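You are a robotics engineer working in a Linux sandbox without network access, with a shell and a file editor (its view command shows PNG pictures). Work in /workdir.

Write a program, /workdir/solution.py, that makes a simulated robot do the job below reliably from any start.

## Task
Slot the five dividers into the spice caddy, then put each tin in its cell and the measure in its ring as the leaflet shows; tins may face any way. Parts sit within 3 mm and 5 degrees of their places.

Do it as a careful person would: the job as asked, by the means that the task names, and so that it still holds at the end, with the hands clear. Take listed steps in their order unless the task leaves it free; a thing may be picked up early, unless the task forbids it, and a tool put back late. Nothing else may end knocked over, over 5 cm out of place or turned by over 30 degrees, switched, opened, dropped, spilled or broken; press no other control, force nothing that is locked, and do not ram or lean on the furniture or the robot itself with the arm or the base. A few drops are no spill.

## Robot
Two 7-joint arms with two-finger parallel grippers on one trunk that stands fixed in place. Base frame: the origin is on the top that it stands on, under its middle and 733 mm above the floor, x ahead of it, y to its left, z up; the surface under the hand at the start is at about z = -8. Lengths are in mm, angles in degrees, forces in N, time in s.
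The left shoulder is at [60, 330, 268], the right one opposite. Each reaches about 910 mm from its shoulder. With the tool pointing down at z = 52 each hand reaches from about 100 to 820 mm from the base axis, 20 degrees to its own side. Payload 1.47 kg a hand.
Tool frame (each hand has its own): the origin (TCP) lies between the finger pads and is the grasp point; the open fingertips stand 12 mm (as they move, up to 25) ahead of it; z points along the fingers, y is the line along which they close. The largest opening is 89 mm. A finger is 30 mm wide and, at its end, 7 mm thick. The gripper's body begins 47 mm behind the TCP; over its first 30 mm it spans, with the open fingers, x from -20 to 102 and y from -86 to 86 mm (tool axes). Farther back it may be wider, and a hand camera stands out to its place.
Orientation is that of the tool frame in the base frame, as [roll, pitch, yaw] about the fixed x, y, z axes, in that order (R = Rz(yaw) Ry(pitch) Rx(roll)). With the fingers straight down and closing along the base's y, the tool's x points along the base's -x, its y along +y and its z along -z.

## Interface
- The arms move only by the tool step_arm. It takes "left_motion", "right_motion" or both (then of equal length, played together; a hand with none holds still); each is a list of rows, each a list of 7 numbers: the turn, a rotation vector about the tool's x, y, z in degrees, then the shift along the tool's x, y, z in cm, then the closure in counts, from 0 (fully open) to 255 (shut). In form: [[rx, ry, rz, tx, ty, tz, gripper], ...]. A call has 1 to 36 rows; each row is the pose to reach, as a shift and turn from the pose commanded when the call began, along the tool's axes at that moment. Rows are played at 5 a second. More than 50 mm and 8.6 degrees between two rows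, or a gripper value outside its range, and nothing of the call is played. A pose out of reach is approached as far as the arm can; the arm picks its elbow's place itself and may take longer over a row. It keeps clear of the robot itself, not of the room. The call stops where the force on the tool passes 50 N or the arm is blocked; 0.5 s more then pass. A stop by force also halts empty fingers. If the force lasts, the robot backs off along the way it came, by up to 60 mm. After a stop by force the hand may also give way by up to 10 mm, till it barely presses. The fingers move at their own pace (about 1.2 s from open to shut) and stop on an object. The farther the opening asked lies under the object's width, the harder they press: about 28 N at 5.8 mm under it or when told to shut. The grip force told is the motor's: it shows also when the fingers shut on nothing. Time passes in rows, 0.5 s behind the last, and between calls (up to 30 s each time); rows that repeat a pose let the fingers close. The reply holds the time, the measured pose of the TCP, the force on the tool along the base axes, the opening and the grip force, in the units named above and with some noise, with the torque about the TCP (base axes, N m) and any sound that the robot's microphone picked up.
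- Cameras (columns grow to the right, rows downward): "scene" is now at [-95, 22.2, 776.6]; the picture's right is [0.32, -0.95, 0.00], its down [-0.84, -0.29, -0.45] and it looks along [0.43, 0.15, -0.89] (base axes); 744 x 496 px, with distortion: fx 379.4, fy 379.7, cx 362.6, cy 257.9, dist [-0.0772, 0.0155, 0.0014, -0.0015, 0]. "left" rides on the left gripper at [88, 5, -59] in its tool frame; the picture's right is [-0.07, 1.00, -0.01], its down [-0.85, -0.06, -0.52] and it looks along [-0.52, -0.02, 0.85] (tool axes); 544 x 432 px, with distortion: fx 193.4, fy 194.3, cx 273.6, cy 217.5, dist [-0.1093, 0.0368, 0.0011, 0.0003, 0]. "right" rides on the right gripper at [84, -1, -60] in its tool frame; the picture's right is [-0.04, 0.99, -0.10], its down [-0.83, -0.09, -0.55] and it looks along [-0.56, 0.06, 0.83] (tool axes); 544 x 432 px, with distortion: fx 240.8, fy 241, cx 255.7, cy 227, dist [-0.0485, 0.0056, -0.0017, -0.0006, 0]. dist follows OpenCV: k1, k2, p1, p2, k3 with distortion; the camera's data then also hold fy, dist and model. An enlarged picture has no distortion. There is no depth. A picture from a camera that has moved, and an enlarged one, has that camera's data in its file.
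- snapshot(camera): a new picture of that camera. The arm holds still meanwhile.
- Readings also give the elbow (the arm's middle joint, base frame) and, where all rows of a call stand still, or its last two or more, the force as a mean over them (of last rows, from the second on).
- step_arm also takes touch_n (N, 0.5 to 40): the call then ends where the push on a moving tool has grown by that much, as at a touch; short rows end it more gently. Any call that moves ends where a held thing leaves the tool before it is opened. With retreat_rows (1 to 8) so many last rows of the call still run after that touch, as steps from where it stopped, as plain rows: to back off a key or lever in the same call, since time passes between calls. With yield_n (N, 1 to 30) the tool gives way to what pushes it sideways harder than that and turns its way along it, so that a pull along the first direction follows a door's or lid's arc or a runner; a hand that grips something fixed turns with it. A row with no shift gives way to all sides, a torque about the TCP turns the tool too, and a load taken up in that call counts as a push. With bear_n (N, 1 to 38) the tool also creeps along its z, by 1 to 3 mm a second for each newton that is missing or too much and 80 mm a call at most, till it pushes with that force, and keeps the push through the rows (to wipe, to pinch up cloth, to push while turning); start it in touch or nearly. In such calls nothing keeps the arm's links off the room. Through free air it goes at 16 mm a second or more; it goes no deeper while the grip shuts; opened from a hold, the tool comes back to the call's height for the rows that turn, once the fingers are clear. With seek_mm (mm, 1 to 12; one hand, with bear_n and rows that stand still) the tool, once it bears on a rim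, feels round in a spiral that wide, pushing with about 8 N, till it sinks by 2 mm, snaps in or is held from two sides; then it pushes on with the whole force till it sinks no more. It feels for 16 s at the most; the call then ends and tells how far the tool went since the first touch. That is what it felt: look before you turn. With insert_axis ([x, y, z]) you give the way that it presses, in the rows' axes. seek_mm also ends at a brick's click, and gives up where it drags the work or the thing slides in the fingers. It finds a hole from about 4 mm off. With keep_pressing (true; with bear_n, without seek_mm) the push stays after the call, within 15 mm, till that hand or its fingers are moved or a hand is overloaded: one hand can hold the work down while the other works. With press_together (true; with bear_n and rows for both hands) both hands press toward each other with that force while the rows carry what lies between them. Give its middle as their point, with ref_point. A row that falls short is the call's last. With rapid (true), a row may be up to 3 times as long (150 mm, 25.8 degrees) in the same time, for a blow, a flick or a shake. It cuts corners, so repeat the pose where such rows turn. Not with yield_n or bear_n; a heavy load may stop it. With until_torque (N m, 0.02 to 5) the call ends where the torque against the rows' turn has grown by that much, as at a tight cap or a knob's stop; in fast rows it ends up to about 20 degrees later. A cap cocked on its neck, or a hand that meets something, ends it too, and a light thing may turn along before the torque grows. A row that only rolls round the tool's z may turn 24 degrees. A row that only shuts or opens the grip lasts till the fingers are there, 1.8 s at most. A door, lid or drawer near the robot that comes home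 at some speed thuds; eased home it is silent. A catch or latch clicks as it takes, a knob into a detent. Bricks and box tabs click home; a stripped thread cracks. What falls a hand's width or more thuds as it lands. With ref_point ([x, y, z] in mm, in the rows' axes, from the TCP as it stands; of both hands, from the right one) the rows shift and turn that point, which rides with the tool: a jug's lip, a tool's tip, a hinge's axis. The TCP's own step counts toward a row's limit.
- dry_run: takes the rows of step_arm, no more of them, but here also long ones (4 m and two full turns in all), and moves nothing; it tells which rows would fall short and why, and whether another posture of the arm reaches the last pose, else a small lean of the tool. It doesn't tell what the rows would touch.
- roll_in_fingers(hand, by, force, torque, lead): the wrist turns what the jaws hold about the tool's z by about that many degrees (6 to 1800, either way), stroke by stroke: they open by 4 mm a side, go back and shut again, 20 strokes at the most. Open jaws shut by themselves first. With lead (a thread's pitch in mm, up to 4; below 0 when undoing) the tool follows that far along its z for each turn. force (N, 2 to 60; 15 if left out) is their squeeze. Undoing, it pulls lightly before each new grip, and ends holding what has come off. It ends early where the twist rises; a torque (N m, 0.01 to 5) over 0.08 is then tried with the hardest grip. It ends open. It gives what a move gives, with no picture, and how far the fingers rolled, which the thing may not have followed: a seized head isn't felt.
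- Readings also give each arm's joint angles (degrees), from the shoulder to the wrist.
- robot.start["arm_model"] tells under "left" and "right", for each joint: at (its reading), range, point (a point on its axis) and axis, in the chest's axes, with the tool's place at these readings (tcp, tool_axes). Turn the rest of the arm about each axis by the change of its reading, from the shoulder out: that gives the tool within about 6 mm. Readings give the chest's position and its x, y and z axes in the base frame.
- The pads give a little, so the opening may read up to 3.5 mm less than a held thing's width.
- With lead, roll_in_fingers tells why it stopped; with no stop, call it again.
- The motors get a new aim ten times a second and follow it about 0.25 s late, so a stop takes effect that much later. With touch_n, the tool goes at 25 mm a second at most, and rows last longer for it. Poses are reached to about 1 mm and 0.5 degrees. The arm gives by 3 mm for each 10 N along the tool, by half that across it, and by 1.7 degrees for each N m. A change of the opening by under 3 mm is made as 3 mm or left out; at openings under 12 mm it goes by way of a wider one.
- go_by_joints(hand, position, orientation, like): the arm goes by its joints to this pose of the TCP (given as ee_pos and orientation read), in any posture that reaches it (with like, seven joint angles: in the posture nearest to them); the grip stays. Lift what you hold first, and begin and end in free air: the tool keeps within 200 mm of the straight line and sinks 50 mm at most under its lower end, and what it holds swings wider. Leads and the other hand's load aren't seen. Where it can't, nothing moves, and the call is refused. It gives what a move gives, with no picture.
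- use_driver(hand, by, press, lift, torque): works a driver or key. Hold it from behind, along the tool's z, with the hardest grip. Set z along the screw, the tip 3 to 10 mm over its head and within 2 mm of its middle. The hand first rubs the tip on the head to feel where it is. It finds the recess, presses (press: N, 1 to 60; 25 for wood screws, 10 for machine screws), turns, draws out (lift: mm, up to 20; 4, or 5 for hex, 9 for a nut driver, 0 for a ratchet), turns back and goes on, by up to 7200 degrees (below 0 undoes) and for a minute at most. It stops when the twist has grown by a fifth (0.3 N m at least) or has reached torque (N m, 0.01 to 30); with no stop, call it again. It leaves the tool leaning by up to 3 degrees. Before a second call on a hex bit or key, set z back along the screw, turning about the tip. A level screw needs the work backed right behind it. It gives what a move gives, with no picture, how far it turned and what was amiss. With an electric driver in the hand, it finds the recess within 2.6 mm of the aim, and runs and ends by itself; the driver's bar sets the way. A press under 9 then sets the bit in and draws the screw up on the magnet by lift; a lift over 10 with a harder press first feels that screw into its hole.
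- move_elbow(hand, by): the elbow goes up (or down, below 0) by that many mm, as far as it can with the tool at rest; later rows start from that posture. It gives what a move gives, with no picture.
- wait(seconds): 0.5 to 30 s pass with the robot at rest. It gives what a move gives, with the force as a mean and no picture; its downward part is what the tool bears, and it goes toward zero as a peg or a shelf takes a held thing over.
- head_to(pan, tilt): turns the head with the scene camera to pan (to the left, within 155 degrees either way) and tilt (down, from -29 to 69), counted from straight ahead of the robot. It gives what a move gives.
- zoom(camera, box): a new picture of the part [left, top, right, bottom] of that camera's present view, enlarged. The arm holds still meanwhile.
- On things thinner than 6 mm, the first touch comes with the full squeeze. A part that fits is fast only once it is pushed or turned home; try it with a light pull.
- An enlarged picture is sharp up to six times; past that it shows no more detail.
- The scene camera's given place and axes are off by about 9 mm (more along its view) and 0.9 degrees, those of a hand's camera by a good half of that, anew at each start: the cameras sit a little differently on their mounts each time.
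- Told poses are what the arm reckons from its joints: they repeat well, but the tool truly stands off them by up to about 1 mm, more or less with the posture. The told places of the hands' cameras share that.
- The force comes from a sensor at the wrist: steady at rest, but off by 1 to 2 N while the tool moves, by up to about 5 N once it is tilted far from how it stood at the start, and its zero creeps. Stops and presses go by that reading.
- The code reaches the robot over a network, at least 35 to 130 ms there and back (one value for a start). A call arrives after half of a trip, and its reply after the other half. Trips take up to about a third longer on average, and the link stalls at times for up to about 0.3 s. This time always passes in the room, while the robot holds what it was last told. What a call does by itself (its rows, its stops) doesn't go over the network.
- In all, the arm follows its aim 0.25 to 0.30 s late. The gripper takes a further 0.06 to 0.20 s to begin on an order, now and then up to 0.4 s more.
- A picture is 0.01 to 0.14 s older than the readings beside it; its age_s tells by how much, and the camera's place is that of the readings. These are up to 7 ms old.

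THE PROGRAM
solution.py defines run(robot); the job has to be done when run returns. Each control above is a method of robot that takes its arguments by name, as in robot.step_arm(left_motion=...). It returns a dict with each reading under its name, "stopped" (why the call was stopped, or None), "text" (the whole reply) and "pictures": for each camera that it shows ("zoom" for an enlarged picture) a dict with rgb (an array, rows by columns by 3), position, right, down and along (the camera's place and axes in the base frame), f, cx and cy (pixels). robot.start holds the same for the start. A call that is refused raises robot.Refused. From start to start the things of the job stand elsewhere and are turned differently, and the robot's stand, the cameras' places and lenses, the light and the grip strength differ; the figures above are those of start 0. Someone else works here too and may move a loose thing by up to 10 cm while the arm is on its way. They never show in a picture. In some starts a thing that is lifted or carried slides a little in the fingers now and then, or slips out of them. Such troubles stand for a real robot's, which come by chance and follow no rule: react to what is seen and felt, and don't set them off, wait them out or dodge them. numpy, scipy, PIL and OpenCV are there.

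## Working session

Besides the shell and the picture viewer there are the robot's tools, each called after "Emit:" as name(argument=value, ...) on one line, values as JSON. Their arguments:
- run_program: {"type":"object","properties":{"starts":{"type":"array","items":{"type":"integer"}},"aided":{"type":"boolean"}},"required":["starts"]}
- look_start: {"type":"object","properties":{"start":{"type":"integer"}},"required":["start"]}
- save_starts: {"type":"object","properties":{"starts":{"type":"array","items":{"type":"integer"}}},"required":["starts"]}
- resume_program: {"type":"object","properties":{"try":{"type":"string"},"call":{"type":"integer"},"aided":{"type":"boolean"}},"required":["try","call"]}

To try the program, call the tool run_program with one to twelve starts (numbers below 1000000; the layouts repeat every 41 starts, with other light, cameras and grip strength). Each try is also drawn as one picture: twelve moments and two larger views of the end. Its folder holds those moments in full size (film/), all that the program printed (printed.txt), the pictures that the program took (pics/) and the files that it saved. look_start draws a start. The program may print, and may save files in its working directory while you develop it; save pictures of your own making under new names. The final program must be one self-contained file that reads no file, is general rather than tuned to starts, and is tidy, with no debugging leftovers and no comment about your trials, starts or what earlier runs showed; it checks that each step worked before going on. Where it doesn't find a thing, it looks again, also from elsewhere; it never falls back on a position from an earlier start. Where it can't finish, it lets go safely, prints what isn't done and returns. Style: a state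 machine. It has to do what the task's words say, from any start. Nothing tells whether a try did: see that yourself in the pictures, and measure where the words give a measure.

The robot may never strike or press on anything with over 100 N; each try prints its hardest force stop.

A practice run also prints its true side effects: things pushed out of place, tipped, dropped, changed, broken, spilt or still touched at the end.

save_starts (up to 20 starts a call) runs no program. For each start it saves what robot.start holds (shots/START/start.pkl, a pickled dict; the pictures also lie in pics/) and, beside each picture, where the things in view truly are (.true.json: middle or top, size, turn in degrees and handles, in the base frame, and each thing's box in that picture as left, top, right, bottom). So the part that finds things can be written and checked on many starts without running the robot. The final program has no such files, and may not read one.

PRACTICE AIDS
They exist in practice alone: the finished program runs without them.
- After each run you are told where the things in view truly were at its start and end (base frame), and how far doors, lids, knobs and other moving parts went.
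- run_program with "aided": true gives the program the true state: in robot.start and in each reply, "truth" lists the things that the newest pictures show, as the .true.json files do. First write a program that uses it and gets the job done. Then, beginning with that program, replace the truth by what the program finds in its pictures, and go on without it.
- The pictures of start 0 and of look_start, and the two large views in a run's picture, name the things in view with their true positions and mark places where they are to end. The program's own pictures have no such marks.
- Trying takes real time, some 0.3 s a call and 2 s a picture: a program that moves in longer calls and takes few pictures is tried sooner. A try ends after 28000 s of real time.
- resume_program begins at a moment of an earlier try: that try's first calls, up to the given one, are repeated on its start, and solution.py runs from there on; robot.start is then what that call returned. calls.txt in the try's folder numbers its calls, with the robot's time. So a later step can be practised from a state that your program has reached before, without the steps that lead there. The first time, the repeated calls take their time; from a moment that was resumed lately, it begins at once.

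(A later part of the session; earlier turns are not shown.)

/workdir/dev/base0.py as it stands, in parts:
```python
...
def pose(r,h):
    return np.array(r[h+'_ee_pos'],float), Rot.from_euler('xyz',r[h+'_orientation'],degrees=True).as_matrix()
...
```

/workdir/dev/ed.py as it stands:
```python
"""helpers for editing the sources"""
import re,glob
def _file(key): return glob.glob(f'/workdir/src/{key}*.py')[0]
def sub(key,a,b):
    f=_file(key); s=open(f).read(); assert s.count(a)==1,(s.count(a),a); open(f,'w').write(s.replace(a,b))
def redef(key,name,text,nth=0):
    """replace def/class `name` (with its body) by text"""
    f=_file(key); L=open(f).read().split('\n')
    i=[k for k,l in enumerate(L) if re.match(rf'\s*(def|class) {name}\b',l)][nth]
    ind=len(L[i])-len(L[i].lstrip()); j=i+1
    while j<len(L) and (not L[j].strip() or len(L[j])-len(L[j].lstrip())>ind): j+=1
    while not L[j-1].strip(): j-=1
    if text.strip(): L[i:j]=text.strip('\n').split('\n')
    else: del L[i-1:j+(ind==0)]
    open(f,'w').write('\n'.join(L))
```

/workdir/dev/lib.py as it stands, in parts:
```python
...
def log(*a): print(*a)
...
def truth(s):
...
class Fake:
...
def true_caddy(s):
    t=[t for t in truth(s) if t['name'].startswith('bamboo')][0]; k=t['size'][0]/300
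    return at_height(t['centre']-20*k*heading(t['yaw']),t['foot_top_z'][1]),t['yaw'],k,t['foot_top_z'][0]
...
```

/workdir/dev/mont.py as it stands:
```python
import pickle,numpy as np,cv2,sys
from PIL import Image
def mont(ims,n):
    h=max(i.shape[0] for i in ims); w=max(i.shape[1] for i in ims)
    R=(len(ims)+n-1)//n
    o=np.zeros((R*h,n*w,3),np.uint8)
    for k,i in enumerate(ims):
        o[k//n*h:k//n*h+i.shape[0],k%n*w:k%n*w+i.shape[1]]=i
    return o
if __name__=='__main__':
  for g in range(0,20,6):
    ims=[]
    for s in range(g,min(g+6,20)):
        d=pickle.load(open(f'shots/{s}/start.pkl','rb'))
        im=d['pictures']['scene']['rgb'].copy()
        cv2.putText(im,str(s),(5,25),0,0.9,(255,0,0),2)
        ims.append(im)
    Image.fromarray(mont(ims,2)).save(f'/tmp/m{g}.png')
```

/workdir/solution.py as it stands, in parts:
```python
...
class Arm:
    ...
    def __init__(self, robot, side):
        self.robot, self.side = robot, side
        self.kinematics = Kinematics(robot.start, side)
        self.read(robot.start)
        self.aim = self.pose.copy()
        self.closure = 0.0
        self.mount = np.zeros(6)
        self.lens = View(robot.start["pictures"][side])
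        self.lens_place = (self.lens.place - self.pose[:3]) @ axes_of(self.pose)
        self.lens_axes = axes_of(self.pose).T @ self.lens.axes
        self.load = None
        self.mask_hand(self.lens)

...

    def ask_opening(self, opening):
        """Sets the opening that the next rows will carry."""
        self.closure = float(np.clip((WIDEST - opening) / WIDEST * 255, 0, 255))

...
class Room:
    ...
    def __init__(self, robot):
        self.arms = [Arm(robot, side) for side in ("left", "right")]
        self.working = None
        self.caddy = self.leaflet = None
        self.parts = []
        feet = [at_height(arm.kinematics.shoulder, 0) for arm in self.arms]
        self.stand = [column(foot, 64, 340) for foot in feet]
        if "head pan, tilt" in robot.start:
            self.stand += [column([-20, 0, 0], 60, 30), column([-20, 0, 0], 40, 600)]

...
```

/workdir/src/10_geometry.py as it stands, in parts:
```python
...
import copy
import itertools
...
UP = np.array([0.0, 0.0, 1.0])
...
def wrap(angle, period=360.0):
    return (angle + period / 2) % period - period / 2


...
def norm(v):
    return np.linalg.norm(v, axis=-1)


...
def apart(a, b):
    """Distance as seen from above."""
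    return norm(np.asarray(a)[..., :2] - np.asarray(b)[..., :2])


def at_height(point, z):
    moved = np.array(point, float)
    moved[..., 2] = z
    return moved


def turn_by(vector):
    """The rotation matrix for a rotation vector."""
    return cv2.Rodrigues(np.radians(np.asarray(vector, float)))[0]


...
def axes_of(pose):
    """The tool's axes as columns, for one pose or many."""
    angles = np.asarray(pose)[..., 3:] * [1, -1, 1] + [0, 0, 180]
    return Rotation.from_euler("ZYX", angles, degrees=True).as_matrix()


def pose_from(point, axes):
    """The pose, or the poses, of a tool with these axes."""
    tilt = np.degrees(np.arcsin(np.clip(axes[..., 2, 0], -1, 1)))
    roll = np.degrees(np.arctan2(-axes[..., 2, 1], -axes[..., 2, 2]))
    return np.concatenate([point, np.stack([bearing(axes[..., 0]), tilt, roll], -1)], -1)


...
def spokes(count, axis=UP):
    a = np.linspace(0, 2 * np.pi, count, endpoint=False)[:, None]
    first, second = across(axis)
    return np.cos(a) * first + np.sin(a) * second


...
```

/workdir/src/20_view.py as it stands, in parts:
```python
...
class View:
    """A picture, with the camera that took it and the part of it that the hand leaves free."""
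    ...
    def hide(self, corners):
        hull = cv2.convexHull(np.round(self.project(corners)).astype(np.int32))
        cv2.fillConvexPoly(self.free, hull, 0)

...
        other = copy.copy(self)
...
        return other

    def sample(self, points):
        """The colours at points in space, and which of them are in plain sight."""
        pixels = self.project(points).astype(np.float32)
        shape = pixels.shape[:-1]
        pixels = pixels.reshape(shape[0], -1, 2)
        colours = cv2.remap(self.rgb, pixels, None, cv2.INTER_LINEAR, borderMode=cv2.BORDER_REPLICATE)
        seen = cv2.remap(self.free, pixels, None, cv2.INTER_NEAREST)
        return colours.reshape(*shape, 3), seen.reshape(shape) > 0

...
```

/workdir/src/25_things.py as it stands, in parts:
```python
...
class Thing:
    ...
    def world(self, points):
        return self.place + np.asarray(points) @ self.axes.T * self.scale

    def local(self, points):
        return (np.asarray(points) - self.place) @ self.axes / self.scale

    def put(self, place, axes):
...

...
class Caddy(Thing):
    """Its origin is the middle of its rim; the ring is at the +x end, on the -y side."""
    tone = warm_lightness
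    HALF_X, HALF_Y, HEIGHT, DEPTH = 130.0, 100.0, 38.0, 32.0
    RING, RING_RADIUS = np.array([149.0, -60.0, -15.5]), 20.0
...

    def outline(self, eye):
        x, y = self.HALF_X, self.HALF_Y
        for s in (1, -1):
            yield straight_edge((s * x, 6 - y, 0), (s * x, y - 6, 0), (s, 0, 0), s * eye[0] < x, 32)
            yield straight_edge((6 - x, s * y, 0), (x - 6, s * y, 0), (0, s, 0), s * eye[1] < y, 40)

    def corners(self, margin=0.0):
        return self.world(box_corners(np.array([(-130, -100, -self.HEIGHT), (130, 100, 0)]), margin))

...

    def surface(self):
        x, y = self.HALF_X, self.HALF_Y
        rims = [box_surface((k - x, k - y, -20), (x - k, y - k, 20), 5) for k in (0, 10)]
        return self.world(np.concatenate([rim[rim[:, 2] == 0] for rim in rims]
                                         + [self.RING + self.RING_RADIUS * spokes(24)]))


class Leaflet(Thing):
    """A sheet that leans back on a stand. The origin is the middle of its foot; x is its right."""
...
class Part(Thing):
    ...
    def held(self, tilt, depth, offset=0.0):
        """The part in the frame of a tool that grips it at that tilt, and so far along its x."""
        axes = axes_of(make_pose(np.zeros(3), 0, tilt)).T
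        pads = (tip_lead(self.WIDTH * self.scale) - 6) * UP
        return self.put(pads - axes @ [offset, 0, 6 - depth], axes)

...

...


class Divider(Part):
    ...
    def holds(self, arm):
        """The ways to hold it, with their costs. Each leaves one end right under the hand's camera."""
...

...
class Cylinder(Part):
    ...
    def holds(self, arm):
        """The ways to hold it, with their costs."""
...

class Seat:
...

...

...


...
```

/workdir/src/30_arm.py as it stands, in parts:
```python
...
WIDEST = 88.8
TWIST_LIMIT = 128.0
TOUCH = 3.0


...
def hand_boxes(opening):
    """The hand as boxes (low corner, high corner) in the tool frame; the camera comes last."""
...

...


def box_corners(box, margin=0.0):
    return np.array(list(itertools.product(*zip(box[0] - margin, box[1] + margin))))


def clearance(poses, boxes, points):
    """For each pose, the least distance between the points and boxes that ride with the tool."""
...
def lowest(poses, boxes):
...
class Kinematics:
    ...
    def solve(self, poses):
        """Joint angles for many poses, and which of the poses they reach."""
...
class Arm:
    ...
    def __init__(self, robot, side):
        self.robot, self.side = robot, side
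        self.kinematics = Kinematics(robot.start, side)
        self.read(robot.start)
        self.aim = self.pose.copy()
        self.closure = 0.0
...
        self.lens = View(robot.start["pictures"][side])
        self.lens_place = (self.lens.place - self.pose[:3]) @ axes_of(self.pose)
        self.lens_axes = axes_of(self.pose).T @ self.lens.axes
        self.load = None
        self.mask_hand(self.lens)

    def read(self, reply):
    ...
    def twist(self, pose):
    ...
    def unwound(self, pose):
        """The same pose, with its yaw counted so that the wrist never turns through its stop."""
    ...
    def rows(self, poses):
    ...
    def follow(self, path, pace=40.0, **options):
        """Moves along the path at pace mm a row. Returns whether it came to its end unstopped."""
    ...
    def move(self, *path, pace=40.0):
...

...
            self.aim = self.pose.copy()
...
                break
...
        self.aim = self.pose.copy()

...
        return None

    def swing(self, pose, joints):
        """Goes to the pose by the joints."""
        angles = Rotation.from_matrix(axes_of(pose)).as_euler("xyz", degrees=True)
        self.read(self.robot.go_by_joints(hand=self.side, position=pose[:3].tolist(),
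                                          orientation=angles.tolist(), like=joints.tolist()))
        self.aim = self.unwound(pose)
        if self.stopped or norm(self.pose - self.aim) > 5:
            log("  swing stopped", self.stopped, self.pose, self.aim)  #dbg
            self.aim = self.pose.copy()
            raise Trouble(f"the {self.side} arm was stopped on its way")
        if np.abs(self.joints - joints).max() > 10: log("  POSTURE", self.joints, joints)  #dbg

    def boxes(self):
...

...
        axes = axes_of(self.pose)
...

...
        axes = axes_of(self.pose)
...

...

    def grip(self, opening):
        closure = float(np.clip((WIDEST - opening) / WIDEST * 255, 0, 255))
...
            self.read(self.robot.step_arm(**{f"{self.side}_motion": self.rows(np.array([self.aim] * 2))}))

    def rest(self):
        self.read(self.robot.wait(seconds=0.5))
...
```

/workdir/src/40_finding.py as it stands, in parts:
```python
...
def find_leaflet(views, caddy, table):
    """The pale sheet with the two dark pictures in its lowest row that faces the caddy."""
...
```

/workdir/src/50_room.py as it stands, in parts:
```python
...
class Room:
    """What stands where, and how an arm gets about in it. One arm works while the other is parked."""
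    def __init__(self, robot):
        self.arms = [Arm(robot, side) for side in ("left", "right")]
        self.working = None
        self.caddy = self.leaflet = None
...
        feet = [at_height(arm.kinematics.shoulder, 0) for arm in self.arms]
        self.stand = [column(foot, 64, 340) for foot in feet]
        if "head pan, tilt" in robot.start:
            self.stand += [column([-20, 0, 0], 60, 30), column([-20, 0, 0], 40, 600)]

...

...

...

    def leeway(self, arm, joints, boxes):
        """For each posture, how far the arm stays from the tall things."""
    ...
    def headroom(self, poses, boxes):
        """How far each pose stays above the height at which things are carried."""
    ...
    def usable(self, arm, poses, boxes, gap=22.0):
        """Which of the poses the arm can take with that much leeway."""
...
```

View /tmp/m1.png

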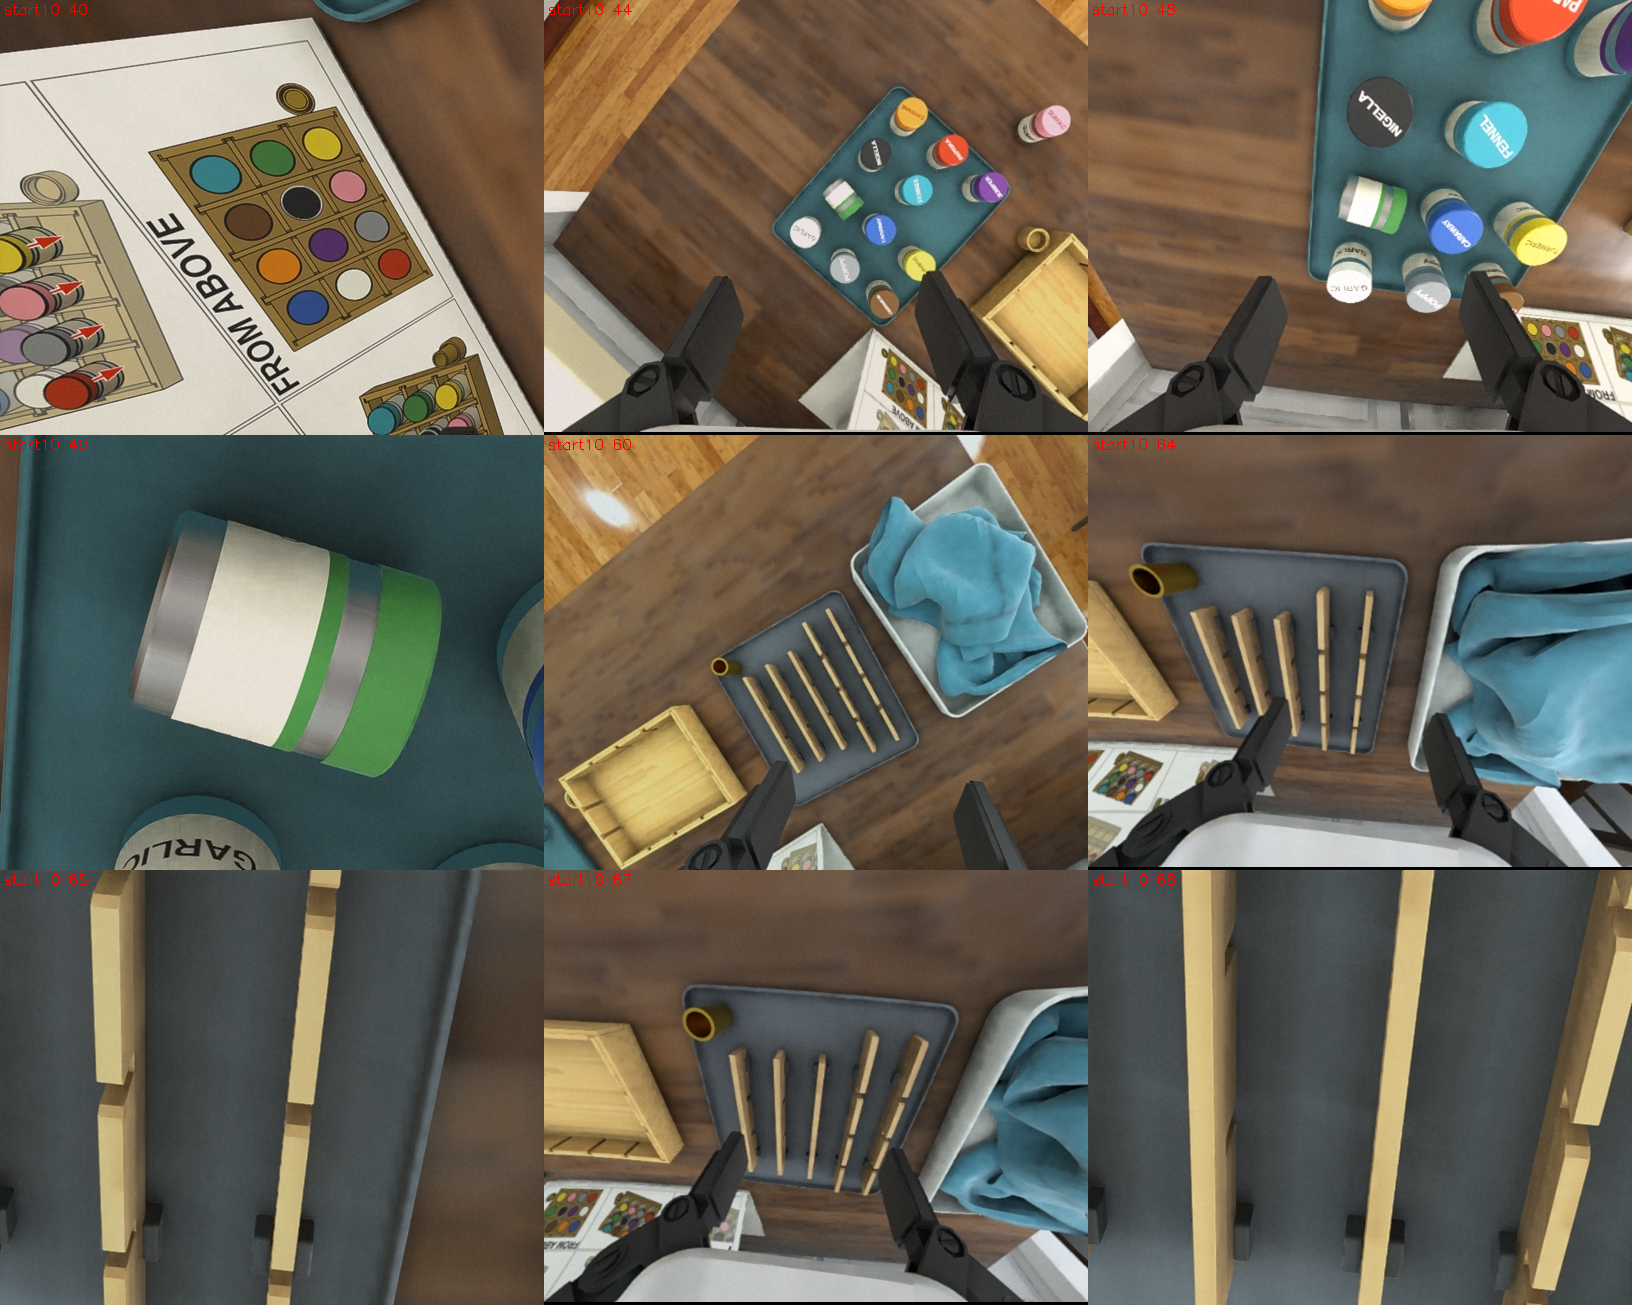

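View /tmp/m.png

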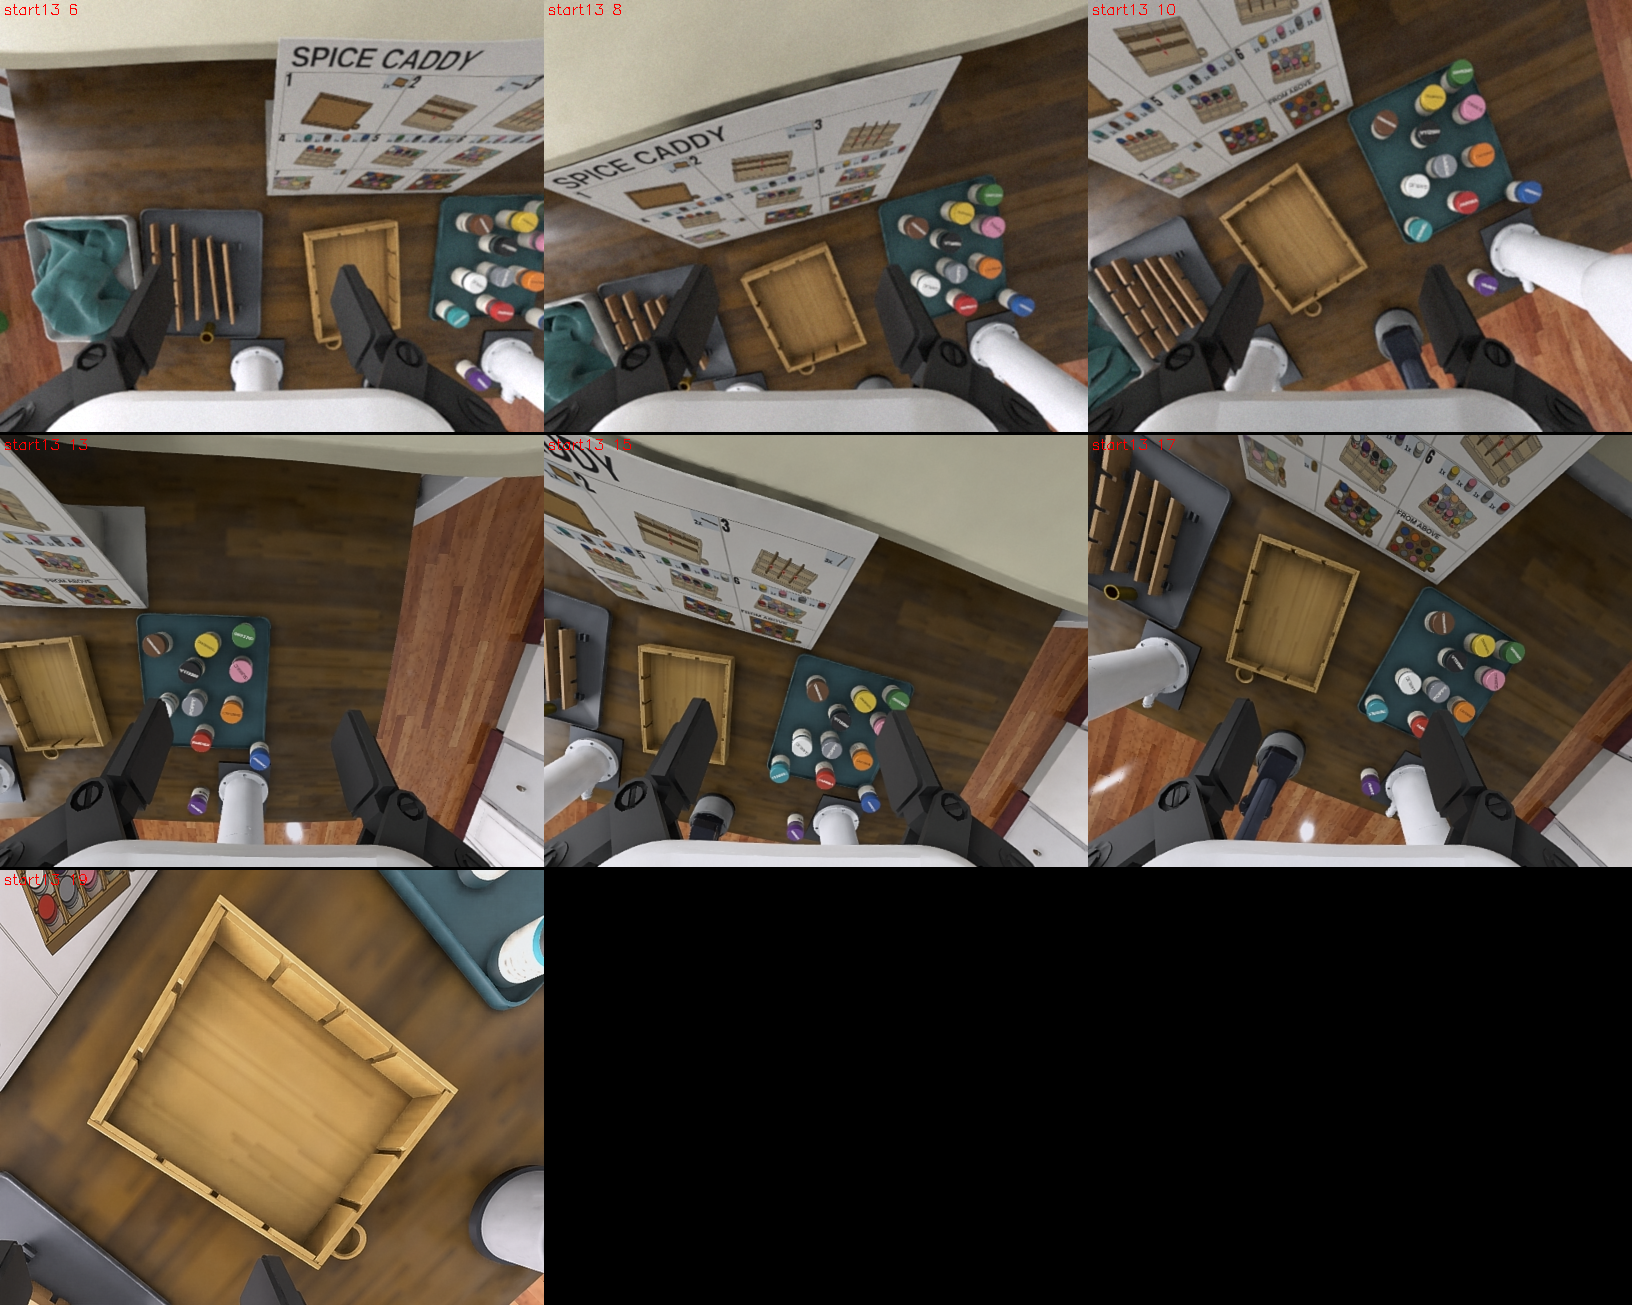

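```bash
cd /workdir && cat > /tmp/e.py <<'EOF'
exec(open('/workdir/dev/ed.py').read())
sub('25','CELLS = np.array([(x, y, 0.0) for y in (60, 0, -60) for x in (-90, -30, 30, 90)])',
        'CELLS = np.array([(x, y, 0.0) for y in (61.3, 0, -61.3) for x in (-91.3, -30, 30, 91.3)])')
sub('25','''    def surface(self):
        x, y = self.HALF_X, self.HALF_Y
''','''    def covers(self, point, margin=0.0):
        return bool(np.all(np.abs(self.local(point)[:2]) < np.array([self.HALF_X, self.HALF_Y]) + margin))

    def surface(self):
        x, y = self.HALF_X, self.HALF_Y
''')
sub('25','''        return self.put(pads - axes @ [offset, 0, 6 - depth], axes)
''','''        return self.put(pads - axes @ [offset, 0, 6 - depth], axes)

    def tool_poses(self, hold, spins):
        """Where a tool stands that has this hold on the part, for each of the spins."""
        axes = self.axes @ Rotation.from_rotvec(np.outer(spins, UP), degrees=True).as_matrix() @ hold.axes.T
        return pose_from(self.place - axes @ hold.place, axes)

    def spun_like(self, other):
        """The part with the spin that brings its x nearest to the other's."""
        turns = [self.axes @ turn_by(spin * UP) for spin in self.SPINS]
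        return self.put(self.place, max(turns, key=lambda axes: axes[:, 0] @ other.axes[:, 0]))
''')
open('/workdir/src/25_things.py','a').write('''class Seat:
    """A place in the caddy for a part, given by the spot on which the part stands."""

    def __init__(self, name, kind, foot, yaw=0.0, colour=None):
        self.name, self.kind, self.foot, self.yaw, self.colour = name, kind, np.array(foot, float), yaw, colour
        self.filled = False

    def part(self, caddy):
        top = caddy.world(self.foot + self.kind.HEIGHT * UP)
        return self.kind(top, caddy.axes @ turn_by(self.yaw * UP), caddy.scale)


def list_seats(colours):
    """The seats in the order of the leaflet's steps."""
    floor = -Caddy.DEPTH
    return ([Seat(f"long divider {i + 1}", LongDivider, (0, y, floor)) for i, y in enumerate((30, -30))]
            + [Seat(f"short divider {i + 1}", ShortDivider, (x, 0, floor), 90) for i, x in enumerate((-60, 0, 60))]
            + [Seat(f"tin {i % 4 + 1} of row {i // 4 + 1}", Tin, at_height(cell, floor), colour=colour)
               for i, (cell, colour) in enumerate(zip(Caddy.CELLS, colours))]
            + [Seat("measure", Measure, at_height(Caddy.RING, floor))])


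''')
sub('20','''    def sample(self, points):''','''    def without(self, things):
        """A copy in which whatever these things cover is masked."""
        other = copy.copy(self)
        other.free = self.free.copy()
        for thing in things:
            other.hide((thing.surface()[:, None] + 2 * spokes(4)).reshape(-1, 3))
        return other

    def sample(self, points):''')
redef('30','boxes','''
    def boxes(self):
        return loaded_boxes(self.opening, self.load)

    def carried(self):
        """The load, which is kept in the tool's frame, as it hangs in the room."""
        axes = axes_of(self.pose)
        return self.load.put(self.pose[:3] + axes @ self.load.place, axes @ self.load.axes)

    def note_load(self, part):
        axes = axes_of(self.pose)
        self.load = part.put((part.place - self.pose[:3]) @ axes, axes.T @ part.axes)

    def has(self, part):
        """Whether the shut fingers stand as far apart as the part is wide."""
        width = part.WIDTH * part.scale
        return max(width - 4.5, 1.0) < self.opening < width + 2
''')
sub('30','''def box_corners(''','''def loaded_boxes(opening, load):
    if load is None:
        return hand_boxes(opening)
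    points = load.surface()
    pieces = np.array_split(points[np.argsort(points[:, 0])], 3)
    return np.r_[hand_boxes(opening), [(piece.min(0), piece.max(0)) for piece in pieces]]


def box_corners(''')
sub('30','''    def swing(self''','''    def home_in(self, goal):
        """Takes out what the arm stands off a pose by. Later moves keep the correction."""
        goal = self.unwound(goal)
        for _ in range(3):
            log("   home", self.pose - goal)  #dbg
            self.aim = self.pose.copy()
            if norm((goal - self.pose) * [1, 1, 0.3, 2, 1, 0.5]) < 0.35:
                break
            self.move(goal)
        self.aim = self.pose.copy()

    def feel_down(self, height, doubt):
        """Lowers the TCP gently to about that height. Returns where it touched, or None."""
        for z, pace in ((height + doubt, 5.0), (height - doubt, 1.5)):
            if z < self.aim[2] and not self.follow([at_height(self.aim, z)], pace, touch_n=TOUCH):
                return self.pose[2]
        return None

    def swing(self''')
sub('30','TWIST_LIMIT = 128.0\n','TWIST_LIMIT = 128.0\nTOUCH = 3.0\n')
sub('30','''        self.mount = np.zeros(6)
''','''        self.mount, self.tint = np.zeros(6), np.ones(3)
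''')
redef('30','ask_opening','')
redef('30','grip','''
    def grip(self, opening):
        closure = float(np.clip((WIDEST - opening) / WIDEST * 255, 0, 255))
        if closure != self.closure:
            self.closure = closure
            self.read(self.robot.step_arm(**{f"{self.side}_motion": self.rows(np.array([self.aim] * 2))}))
''')
sub('50','''        self.parts = []
''','''        self.parts, self.seats = [], []
''')
redef('50','low_things','''
    def seated(self):
        return [seat.part(self.caddy) for seat in self.seats if seat.filled]

    def low_things(self, near, but):
        parts = [part for part in self.parts + self.seated() if part is not but and apart(part.place, near) < 300]
        return np.concatenate([thing.surface() for thing in [self.caddy] + parts])
''')
EOF
python3 /tmp/e.py
cat > src/60_planning.py <<'EOF'
# ---------------------------------------------------------------- planning

Transfer = namedtuple("Transfer", "cost arm part hold pick goal place")


def hover(room, poses, boxes, least=20.0):
    """The poses drawn up, square to the closing line, till the boxes are at carrying height."""
    closing = axes_of(poses)[..., 1]
    way = UP - closing * closing[..., 2:]
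    raised = np.array(poses)
    raised[..., :3] += way / way[..., 2:] * np.maximum(3 - room.headroom(poses, boxes), least)[..., None]
    return raised


def best_grip(room, arm, part, hold, obstacles):
    """The cost and the pose of the best way for the arm to have that hold on the part where it is."""
    poses = arm.unwound(part.tool_poses(hold, part.SPINS))
    hand, loaded = hand_boxes(part.opening), loaded_boxes(part.opening, hold)
    poses = poses[(np.abs(poses[:, 5]) < 16) & (axes_of(poses)[:, 2, 2] < -0.2)
                  & (lowest(poses, hand) > room.table + 6)]
    if len(poses):
        poses = poses[room.usable(arm, poses, hand, 6)]
    if len(poses):
        poses = poses[room.usable(arm, hover(room, poses, loaded), loaded, 6)]
    if not len(poses):
        return np.inf, None
    gaps = clearance(poses, hand, obstacles)
    leeway = room.leeway(arm, arm.kinematics.solve(poses)[0], hand)
    costs = 12 / np.clip(gaps, 0.1, 12) + 40 / np.clip(leeway, 1, 40) + (arm.twist(poses) / 110) ** 2 + np.abs(poses[:, 5]) / 8
    costs[gaps < 1] = np.inf
    return costs.min(), poses[np.argmin(costs)]


def plan_transfer(room, part, goal, arms):
    """The best way for one of the arms to take the part to the goal in one grip, or None."""
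    best, least = None, np.inf
    at_part, at_goal = (room.low_things(end.place, part) for end in (part, goal))
    ways = [(cost + (arm is not room.working), arm, hold) for arm in arms for cost, hold in part.holds(arm)]
    for cost, arm, hold in sorted(ways, key=lambda way: way[0]):
        if cost + 4 >= least:
            break
        pick_cost, pick = best_grip(room, arm, part, hold, at_part)
        if cost + pick_cost + 2 < least:
            place_cost, place = best_grip(room, arm, goal, hold, at_goal)
            if cost + pick_cost + place_cost < least:
                least = cost + pick_cost + place_cost
                best = Transfer(least, arm, part, hold, pick, goal, place)
    return best


EOF
sed -i 's/^import itertools$/import itertools\nfrom collections import namedtuple/' src/10_geometry.py
python3 - <<'EOF'
exec(open('/workdir/dev/lib.py').read())
for t in truth(13): print(t)
print(len(truth(10)), [t['name'] for t in truth(10)])
print(open('/workdir/runs/009_start13/log.txt').read()[:900])
EOF
```

```text
{'name': 'bamboo spice caddy', 'centre': [275.0, 112.0, 12.0], 'size': [291.0, 195.0, 37.0], 'yaw': -171.0, 'tilt': 0, 'foot_top_z': [-6.0, 31.0], 'box': [298, 179, 384, 294]}
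{'name': 'long caddy divider', 'centre': [302.0, 549.0, 11.0], 'size': [242.0, 6.0, 27.0], 'yaw': 179.0, 'tilt': 0, 'foot_top_z': [-2.0, 25.0], 'box': [163, 183, 192, 249]}
{'name': 'long caddy divider', 'centre': [302.0, 506.0, 11.0], 'size': [242.0, 6.0, 27.0], 'yaw': 179.0, 'tilt': 0, 'foot_top_z': [-2.0, 25.0], 'box': [180, 183, 207, 251]}
{'name': 'short caddy divider', 'centre': [301.0, 462.0, 11.0], 'size': [183.0, 6.0, 27.0], 'yaw': 179.0, 'tilt': 0, 'foot_top_z': [-2.0, 25.0], 'box': [195, 192, 219, 259]}
{'name': 'short caddy divider', 'centre': [304.0, 425.0, 11.0], 'size': [183.0, 6.0, 27.0], 'yaw': -176.0, 'tilt': 0, 'foot_top_z': [-2.0, 25.0], 'box': [214, 191, 230, 258]}
{'name': 'short caddy divider', 'centre': [292.0, 392.0, 11.0], 'size': [183.0, 6.0, 27.0], 'yaw': -175.0, 'tilt': 0, 'foot_top_z': [-2.0, 25.0], 'box': [225, 195, 240, 262]}
{'name': 'caraway tin', 'centre': [195.0, -361.0, 33.0], 'size': [43.0, 43.0, 54.0], 'yaw': 49.0, 'tilt': 0, 'foot_top_z': [6.0, 60.0], 'box': [523, 251, 551, 275]}
{'name': 'cayenne tin', 'centre': [302.0, -296.0, 25.0], 'size': [43.0, 43.0, 54.0], 'yaw': -95.0, 'tilt': 0, 'foot_top_z': [-2.0, 52.0], 'box': [491, 212, 514, 236]}
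{'name': 'cinnamon tin', 'centre': [430.0, -143.0, 25.0], 'size': [43.0, 43.0, 54.0], 'yaw': -141.0, 'tilt': 0, 'foot_top_z': [-2.0, 52.0], 'box': [430, 169, 449, 193]}
{'name': 'fennel tin', 'centre': [216.0, -127.0, 25.0], 'size': [43.0, 43.0, 54.0], 'yaw': -49.0, 'tilt': 0, 'foot_top_z': [-2.0, 52.0], 'box': [427, 242, 447, 267]}
{'name': 'garlic tin', 'centre': [299.0, -153.0, 25.0], 'size': [43.0, 43.0, 54.0], 'yaw': 59.0, 'tilt': 0, 'foot_top_z': [-2.0, 52.0], 'box': [436, 212, 456, 237]}
{'name': 'juniper tin', 'centre': [40.0, -219.0, 21.0], 'size': [43.0, 43.0, 54.0], 'yaw': 45.0, 'tilt': 0, 'foot_top_z': [-6.0, 48.0], 'box': [470, 318, 495, 341]}
{'name': 'nigella tin', 'centre': [382.0, -211.0, 25.0], 'size': [43.0, 43.0, 54.0], 'yaw': 72.0, 'tilt': 0, 'foot_top_z': [-2.0, 52.0], 'box': [455, 184, 476, 209]}
{'name': 'oregano tin', 'centre': [460.0, -312.0, 25.0], 'size': [43.0, 43.0, 54.0], 'yaw': 77.0, 'tilt': 0, 'foot_top_z': [-2.0, 52.0], 'box': [489, 161, 511, 186]}
{'name': 'paprika tin', 'centre': [228.0, -234.0, 25.0], 'size': [43.0, 43.0, 54.0], 'yaw': -97.0, 'tilt': 0, 'foot_top_z': [-2.0, 52.0], 'box': [469, 238, 492, 262]}
{'name': 'poppy tin', 'centre': [312.0, -217.0, 25.0], 'size': [43.0, 43.0, 54.0], 'yaw': -11.0, 'tilt': 0, 'foot_top_z': [-2.0, 52.0], 'box': [460, 208, 482, 232]}
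16 ['bamboo spice caddy', 'long caddy divider', 'long caddy divider', 'short caddy divider', 'short caddy divider', 'short caddy divider', 'caraway tin', 'cayenne tin', 'cinnamon tin', 'fennel tin', 'garlic tin', 'juniper tin', 'nigella tin', 'oregano tin', 'paprika tin', 'poppy tin']
[0 0s] stand_ready
[4 10s] find_work
[17 24s] caddy [295.44 116.47  30.35] 8.98 0.97 0.58
[17 24s] leaflet (0.8045698404312134, 274, 190)
[17 24s] calibrate
[29 41s] calibrated right 6 [293.95 114.84  30.05] 8.96 97.27 0.94 [-1.61  0.73 -1.18 -0.19  0.3   0.12]
[29 41s] ring 11.56
[29 41s] ring 96.63
[40 56s] calibrated left 5 [292.97 115.34  31.31] -170.96 97.0 0.81 [-4.36  2.57 -7.    0.18  0.    0.27]
[40 56s] ring 64.29
[40 56s] ring 18.42
[40 56s] read_leaflet
[44 62s] side -1 left [257.95 354.66 474.24] [248.  438.9 395.6 -82.7   5.1   0.3] [ -36.2  -46.     0.3  126.1    4.9  102.1 -117.8]
[46 66s] side -1 left [355.62 541.37 383.63] [285.7 493.7 305.2  35.1   5.   -0. ] [-35.6 -44.6  -0.3 142.3  -0.1  77.3  -0.7]
[48 69s] side -1 left [117.24 534.06 473.51] [ 66.4 550.  371.2 -16.2  24.8   0.1] [-105.7  -40.2   -4.   128.7   18.4  105.3 -121.9]
[51 72s] close {'name': 'long caddy
```

```bash
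cd /workdir && cat >> dev/lib.py <<'EOF'
NAMES='caraway cayenne cinnamon fennel garlic juniper nigella oregano paprika poppy sumac turmeric'.split()
def true_room(s):
    r=Fake(); r.start=pickle.load(open(f'/workdir/shots/{s}/start.pkl','rb')); room=Room(r)
    p,yaw,k,tz=true_caddy(s); room.caddy=Caddy(p,turn_by(UP*yaw),k)
    f=f'/workdir/dev/leaf{s}.pkl'
    if not os.path.exists(f):
        V=[View(r.start['pictures']['scene'])]+[a.lens for a in room.arms]
        L=find_leaflet(V,room.caddy,tz); pickle.dump(L and (L.place,L.axes),open(f,'wb'))
    L=pickle.load(open(f,'rb')); room.leaflet=L and Leaflet(*L,1.0)
    for t in truth(s):
        kind=Tin if t['name'].endswith(' tin') else LongDivider if 'long' in t['name'] else ShortDivider if 'short' in t['name'] else Measure if 'measure' in t['name'] else None
        if kind:
            ax=turn_by(UP*t['yaw'])@turn_by([0,t['tilt'],0]); q=kind(t['centre']+ax[:,2]*kind.HEIGHT*k/2,ax,k); q.true=t['name']; room.parts.append(q)
    room.seats=list_seats(NAMES)
    return room
EOF
python3 - <<'EOF'
exec(open('/workdir/dev/lib.py').read())
log=lambda *a:0
for s in range(41):
    try: room=true_room(s)
    except Exception as e: print(s,'err',e); continue
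    L=room.leaflet; print(s,room.caddy.place.round(),round(room.caddy.yaw),len(room.parts),L and (L.place.round(),round(L.yaw),L.local(room.caddy.place).round()))
EOF
```

```text
0 [306. 173.  32.] -16 15 (array([521., 180.,  -8.]), -84, array([ -15., -215.,   40.]))
1 [328. 254.  37.] 153 16 (array([530., 216.,  -3.]), -102, array([   5., -205.,   40.]))
2 [ 516.  -45. -145.] -17 15 (array([ 377., -473., -181.]), 132, array([ 225., -390.,   36.]))
3 [337.  30.  30.] 152 15 (array([511.,  52.,  -6.]), -78, array([ -15., -175.,   36.]))
4 [ 547.  -69. -139.] -16 15 (array([ 766., -188., -178.]), -170, array([ 195., -155.,   39.]))
5 [311. 136.  37.] -7 15 (array([172., 384.,  -3.]), 60, array([-145., -245.,   40.]))
6 [348. 172.  34.] 70 15 (array([540., 164.,  -4.]), -100, array([  25., -190.,   38.]))
7 [ 545.    9. -145.] 174 15 (array([ 370., -410., -183.]), 132, array([ 195., -410.,   38.]))
8 [ 638.   13. -139.] 166 15 (array([ 448.,  -56., -178.]), 60, array([ 155., -130.,   39.]))
9 [ 624.  -61. -138.] 180 15 (array([ 448., -192., -177.]), 78, array([ 165., -145.,   39.]))
10 [ 581.  -55. -145.] 77 15 (array([ 376.,   -1., -180.]), 82, array([ -25., -210.,   35.]))
11 [293. 165.  29.] -70 15 (array([161., 381.,  -6.]), 56, array([-105., -230.,   35.]))
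12 [ 561.  -67. -139.] 98 15 (array([ 397.,  -85., -179.]), 98, array([  -5., -165.,   40.]))
13 [294. 115.  31.] -171 15 (array([490.,  97.,  -6.]), -88, array([ -25., -195.,   37.]))
14 [ 588. -172. -137.] 154 15 (array([ 422., -529., -176.]), 122, array([ 215., -330.,   39.]))
15 [ 600.   -4. -137.] -9 15 (array([ 741., -220., -175.]), -176, array([ 125., -225.,   38.]))
16 [255.  95.  33.] 156 15 (array([457.,  57.,  -4.]), -88, array([ -45., -200.,   37.]))
17 [ 547.  -43. -144.] 95 15 (array([ 361., -398., -180.]), 128, array([ 165., -365.,   36.]))
18 [ 507.  -77. -141.] 93 15 (array([ 379., -428., -180.]), 132, array([ 175., -330.,   39.]))
19 [ 601.  -11. -144.] 164 15 (array([1021., -202., -183.]), -148, array([ 255., -385.,   39.]))
20 [ 525.    1. -141.] -103 15 (array([ 194.,  124., -178.]), 16, array([ 285., -210.,   37.]))
21 [ 597.  -12. -146.] -158 15 (array([ 374.,   31., -183.]), 88, array([ -35., -225.,   37.]))
22 [300. 231.  29.] -82 15 (array([487., 225.,  -9.]), -84, array([ -25., -185.,   38.]))
23 [ 595.  -97. -145.] 111 15 (array([ 464., -529., -183.]), 124, array([ 285., -350.,   38.]))
24 [ 593.  -93. -140.] -180 15 (array([ 390., -170., -176.]), 96, array([  55., -210.,   36.]))
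25 [ 543. -141. -141.] -6 15 (array([ 683., -276., -177.]), 178, array([ 145., -130.,   36.]))
26 [374.  31.  31.] 158 15 (array([ 167., -354.,   -6.]), 116, array([ 255., -355.,   37.]))
27 [ 519.  -42. -138.] 85 15 (array([ 411., -482., -178.]), 132, array([ 255., -375.,   40.]))
28 [ 565.   45. -137.] -21 15 (array([ 390.,   30., -175.]), 80, array([  45., -170.,   38.]))
29 [ 599.   80. -140.] 176 15 (array([ 237.,  381., -180.]), 16, array([ 265., -390.,   40.]))
30 [ 592.   12. -145.] -97 15 (array([ 357.,    3., -185.]), 76, array([  65., -225.,   40.]))
31 [ 536.  -69. -138.] 174 15 (array([ 428., -510., -177.]), 132, array([ 255., -375.,   39.]))
32 [293. 364.  35.] -6 15 (array([510., 298.,  -3.]), -98, array([ -35., -225.,   38.]))
33 [409. 292.  27.] 175 15 (array([562., 240.,  -9.]), -100, array([ -25., -160.,   36.]))
34 [ 558.  -40. -146.] -6 15 (array([ 331.,  -13., -185.]), 92, array([ -35., -225.,   39.]))
35 [ 582.  -85. -137.] -4 15 None
36 [299. 212.  33.] 177 15 (array([464., 187.,  -3.]), -90, array([ -25., -165.,   36.]))
37 [ 670.  -89. -144.] -170 15 (array([ 945.,  286., -184.]), 0, array([-275., -375.,   40.]))
38 [ 555.   24. -147.] -12 15 (array([ 771.,  443., -184.]), 10, array([-285., -375.,   37.]))
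39 [ 530.   11. -139.] -98 15 (array([ 315.,   27., -179.]), 82, array([  15., -215.,   40.]))
40 [ 559. -175. -146.] 6 15 (array([ 392., -173., -182.]), 98, array([ -25., -165.,   36.]))
```

```bash
cd /workdir && python3 - <<'EOF'
s=open('/workdir/dev/lib.py').read()
s=s.replace("""    L=pickle.load(open(f,'rb')); room.leaflet=L and Leaflet(*L,1.0)
""","""    L=pickle.load(open(f,'rb')); room.leaflet=L and Leaflet(*L,1.0); sg=1 if tz>-90 else -1
    if not L or abs(wrap(room.leaflet.yaw+90*sg))>16: room.leaflet=Leaflet(at_height(p+[190*sg,0,0],tz),turn_by(-90*sg*UP),1.0)
""")
open('/workdir/dev/lib.py','w').write(s)
EOF
cat > dev/simplan.py <<'EOF'
exec(open('/workdir/dev/lib.py').read())
log=lambda *a:0
for s in map(int,sys.argv[1:]):
    room=true_room(s); out=[]; t0=time.time()
    for seat in room.seats:
        C=[p for p in room.parts if type(p) is seat.kind and (seat.kind is not Tin or p.true.startswith(seat.colour))]
        if C:
            T=[t for t in (plan_transfer(room,p,seat.part(room.caddy),room.arms) for p in C[:1]) if t]
            if T:
                t=T[0]; room.working=t.arm; out.append(f"{t.arm.side[0]}{t.place[4]:.0f}"+(f"/{t.cost:.0f}" if t.cost>9 else ''))
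            else:
                who=lambda x:''.join(a.side[0] for a in room.arms if any(best_grip(room,a,x,h,room.low_things(x.place,C[0]))[0]<1e9 for _,h in C[0].holds(a)))
                out.append(f"NONE({who(C[0])}>{who(seat.part(room.caddy))})")
            room.parts.remove(C[0])
        seat.filled=True
    print(s,' '.join(out).replace('-0','0'),f'{time.time()-t0:.0f}s',flush=True)
EOF
export OMP_NUM_THREADS=1 OPENBLAS_NUM_THREADS=1; (python3 dev/simplan.py $(seq 0 20) > /tmp/a.txt & python3 dev/simplan.py $(seq 21 40) > /tmp/b.txt; wait); cat /tmp/a.txt /tmp/b.txt
```

```text
0 l0 l0 l-24 l-24/9 l-24/9 r0 r0 r0 r0 r0 r0 l0 l0 r0 r0 3s
1 l0 l0 l-12 l-12 l-24 l0 l0 r0 r0 r0 r0 r-12 r0 r0 r0 r0 2s
2 r0 r0 r0 r0 r0 l0 l0 l0 l0 l0 l0 l0 l0 l12 l0 2s
3 l0 l0 r0 r0 r0 r0 l0 l0 l0 r0 l0 r0 r0 r0 r0 2s
4 r0 r0 r-24/13 r-24/13 r-24/13 l0 l12 l0 l0 l0 l0 l0 l12 l0 l0 2s
5 l0 l0 l-24 l-24 NONE(l>lr) r0 r0 r0 l0 r0 r0 l0 l0 l0 l0 2s
6 l0 l0 l-24/9 l-24 l-24 l0 l0 l0 l0 l0 l0 l0 l0 l0 l0 2s
7 r0 r0 r-12 r-12/12 r-12 r0 l12 l0 l0 l0 l0 l0 l0 l0 l0 2s
8 r0 r12 r-12/9 r-12/9 r-12 l24 l24 l0 l0 l12 l24 l0 l0 l24 l0 2s
9 r0 r0 r-24/10 r-24 r-24 r0 l12 r-24/11 l0 NONE(>lr) l12 l0 l-12 l12 NONE(>lr) 4s
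10 r0 r0 r-12 r-12 r-12 l0 l0 l0 l0 l0 l0 l0 NONE(l>lr) l12 l12 2s
11 l0 l0 l-12 l-12 l-12 r0 r0 l0 l12 r0 r0 l0 l0 l-24 r0 4s
12 r0 r0 NONE(>lr) r-24 r-24 l0 l0 l0 l0 l12 l0 l0 l0 l12 l0 2s
13 l0 l0 l-12 l-12 l-12 l12 l0 l0 l0 l0 r-36/12 r0 r0 l0 l0 3s
14 r0 r0 r-24/16 r-24 r-24 r0 r0 l12 l0 r0 r0 l12 l0 r24 r0 3s
15 r0/9 r0 r-12 r-12 r-12 l0 l0 l0 l36/10 l0 l24 l24 l12 l0 l0 3s
16 l0 l0 l-24 l-24 l-24 r0 r0 l-12 l0 l0 l0 l0 l-12 r-36/11 r0 4s
17 r0 r0 r-12 r-12 r-12 l0 l0 l0 l12 l0 l0 l0 l0 l12 l0 2s
18 r0 r0 r-12 r-12 r-12 r0 l0 l0 l0 l0 l0 l0 l0 l12 l0 2s
19 r0 r0 r-24/9 r-24/9 r-24 l12 l24 l0 l0 l12 l0 l0 l0 l12 l0 2s
20 r0 r0 r-24 r-24 r-24 l0 l0 l0 l0 l0 l24 l12 l0 l0 l0 2s
21 r0 r0 r-24 r-24 r-24 l12 l0 l0 l0 l0 l0 l24 l0 l0 l0 2s
22 l0 l0 l-24 l-24 l-24 l0 l-12 l0 l0 r0 r0 r0 r0 r-12 r0 3s
23 r0 r0 r-12 r-12 r-12 l12 l0 l0 l0 r0 r0 l0 l0 l36/10 l12 3s
24 r0 r0 r-12 r-12 r-12 r0 r12 l0 l0 r0 l0 l0 l0 l24 l0 2s
25 r0 r0 r-12 r-12 r-12 r0 l0 l0 l12 l0 l0 l12 r0 l12 l0 2s
26 l0 l0 l-24 l-24 l-24 l0 l12 l12 l-24/10 l0 r0 r0 l12 l12 l0 3s
27 r0 r-24/12 r-24 r-24 r-24 l0 l0 l0 l0 l0 l0 l0 l0 l0 l0 2s
28 r0 r0 r-24 r-12/9 r-24/10 l0 l12 l0 l12 l0 l0 l24 l0 l-36/12 l0 2s
29 r0 r12 r-24/10 r-24/9 r-24/9 l0 l0 l0 l12 l0 l0 l0 l0 l0 l0 2s
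30 r0 r0 r-12 r-12 r-12 l0 l12 l0 r0 l0 l0 l0 l0 l0 l0 2s
31 r0 r0 r-12 r-12 r-12 r0 r0 l0 l0 l0 l0 l0 l0 l0 l0 2s
32 l0 l0 l-24/13 l-24/9 l-24 l-24 l-12 l0 l0 r12 r12 l0 l0 l-36/12 r0 5s
33 l0 l0 l-12 l-12 l0 l0 l0 l0 l0 l0 l0 l0 l0 l0 l0 2s
34 r0 r-24/12 r-24 r-24 r-24 l0 l0 l0 l0 l0 l0 l0 l0 l0 l0 2s
35 r0 r0 r-24 r-24 r-24 l0 l0 l0 l12 l0 l0 l0 l12 l0 l0 2s
36 l0 l0 l-12/9 l-12/9 l-24/10 l0 l0 l0 r0 r0 r0 r-12 r0 r0 r0 3s
37 r12 r12 NONE(r>) r-24/12 NONE(r>lr) r12 r0 NONE(>lr) l12 r-24/11 l24 l12 l0 r24 l12 5s
38 r0 r0 r-12 r-12 r-12 r0 r0 l0 l0 l0 l0 l0 l0 l0 l0 2s
39 r0 r0 r-24/10 r-24 r-24 l0 l0 l0 l0 l0 l0 l0 l0 l0 l0 2s
40 r0 r0 r0 r0 r0 r0 l0 l0 r0 r0 l0 r0 r0 l12 r0 3s
```

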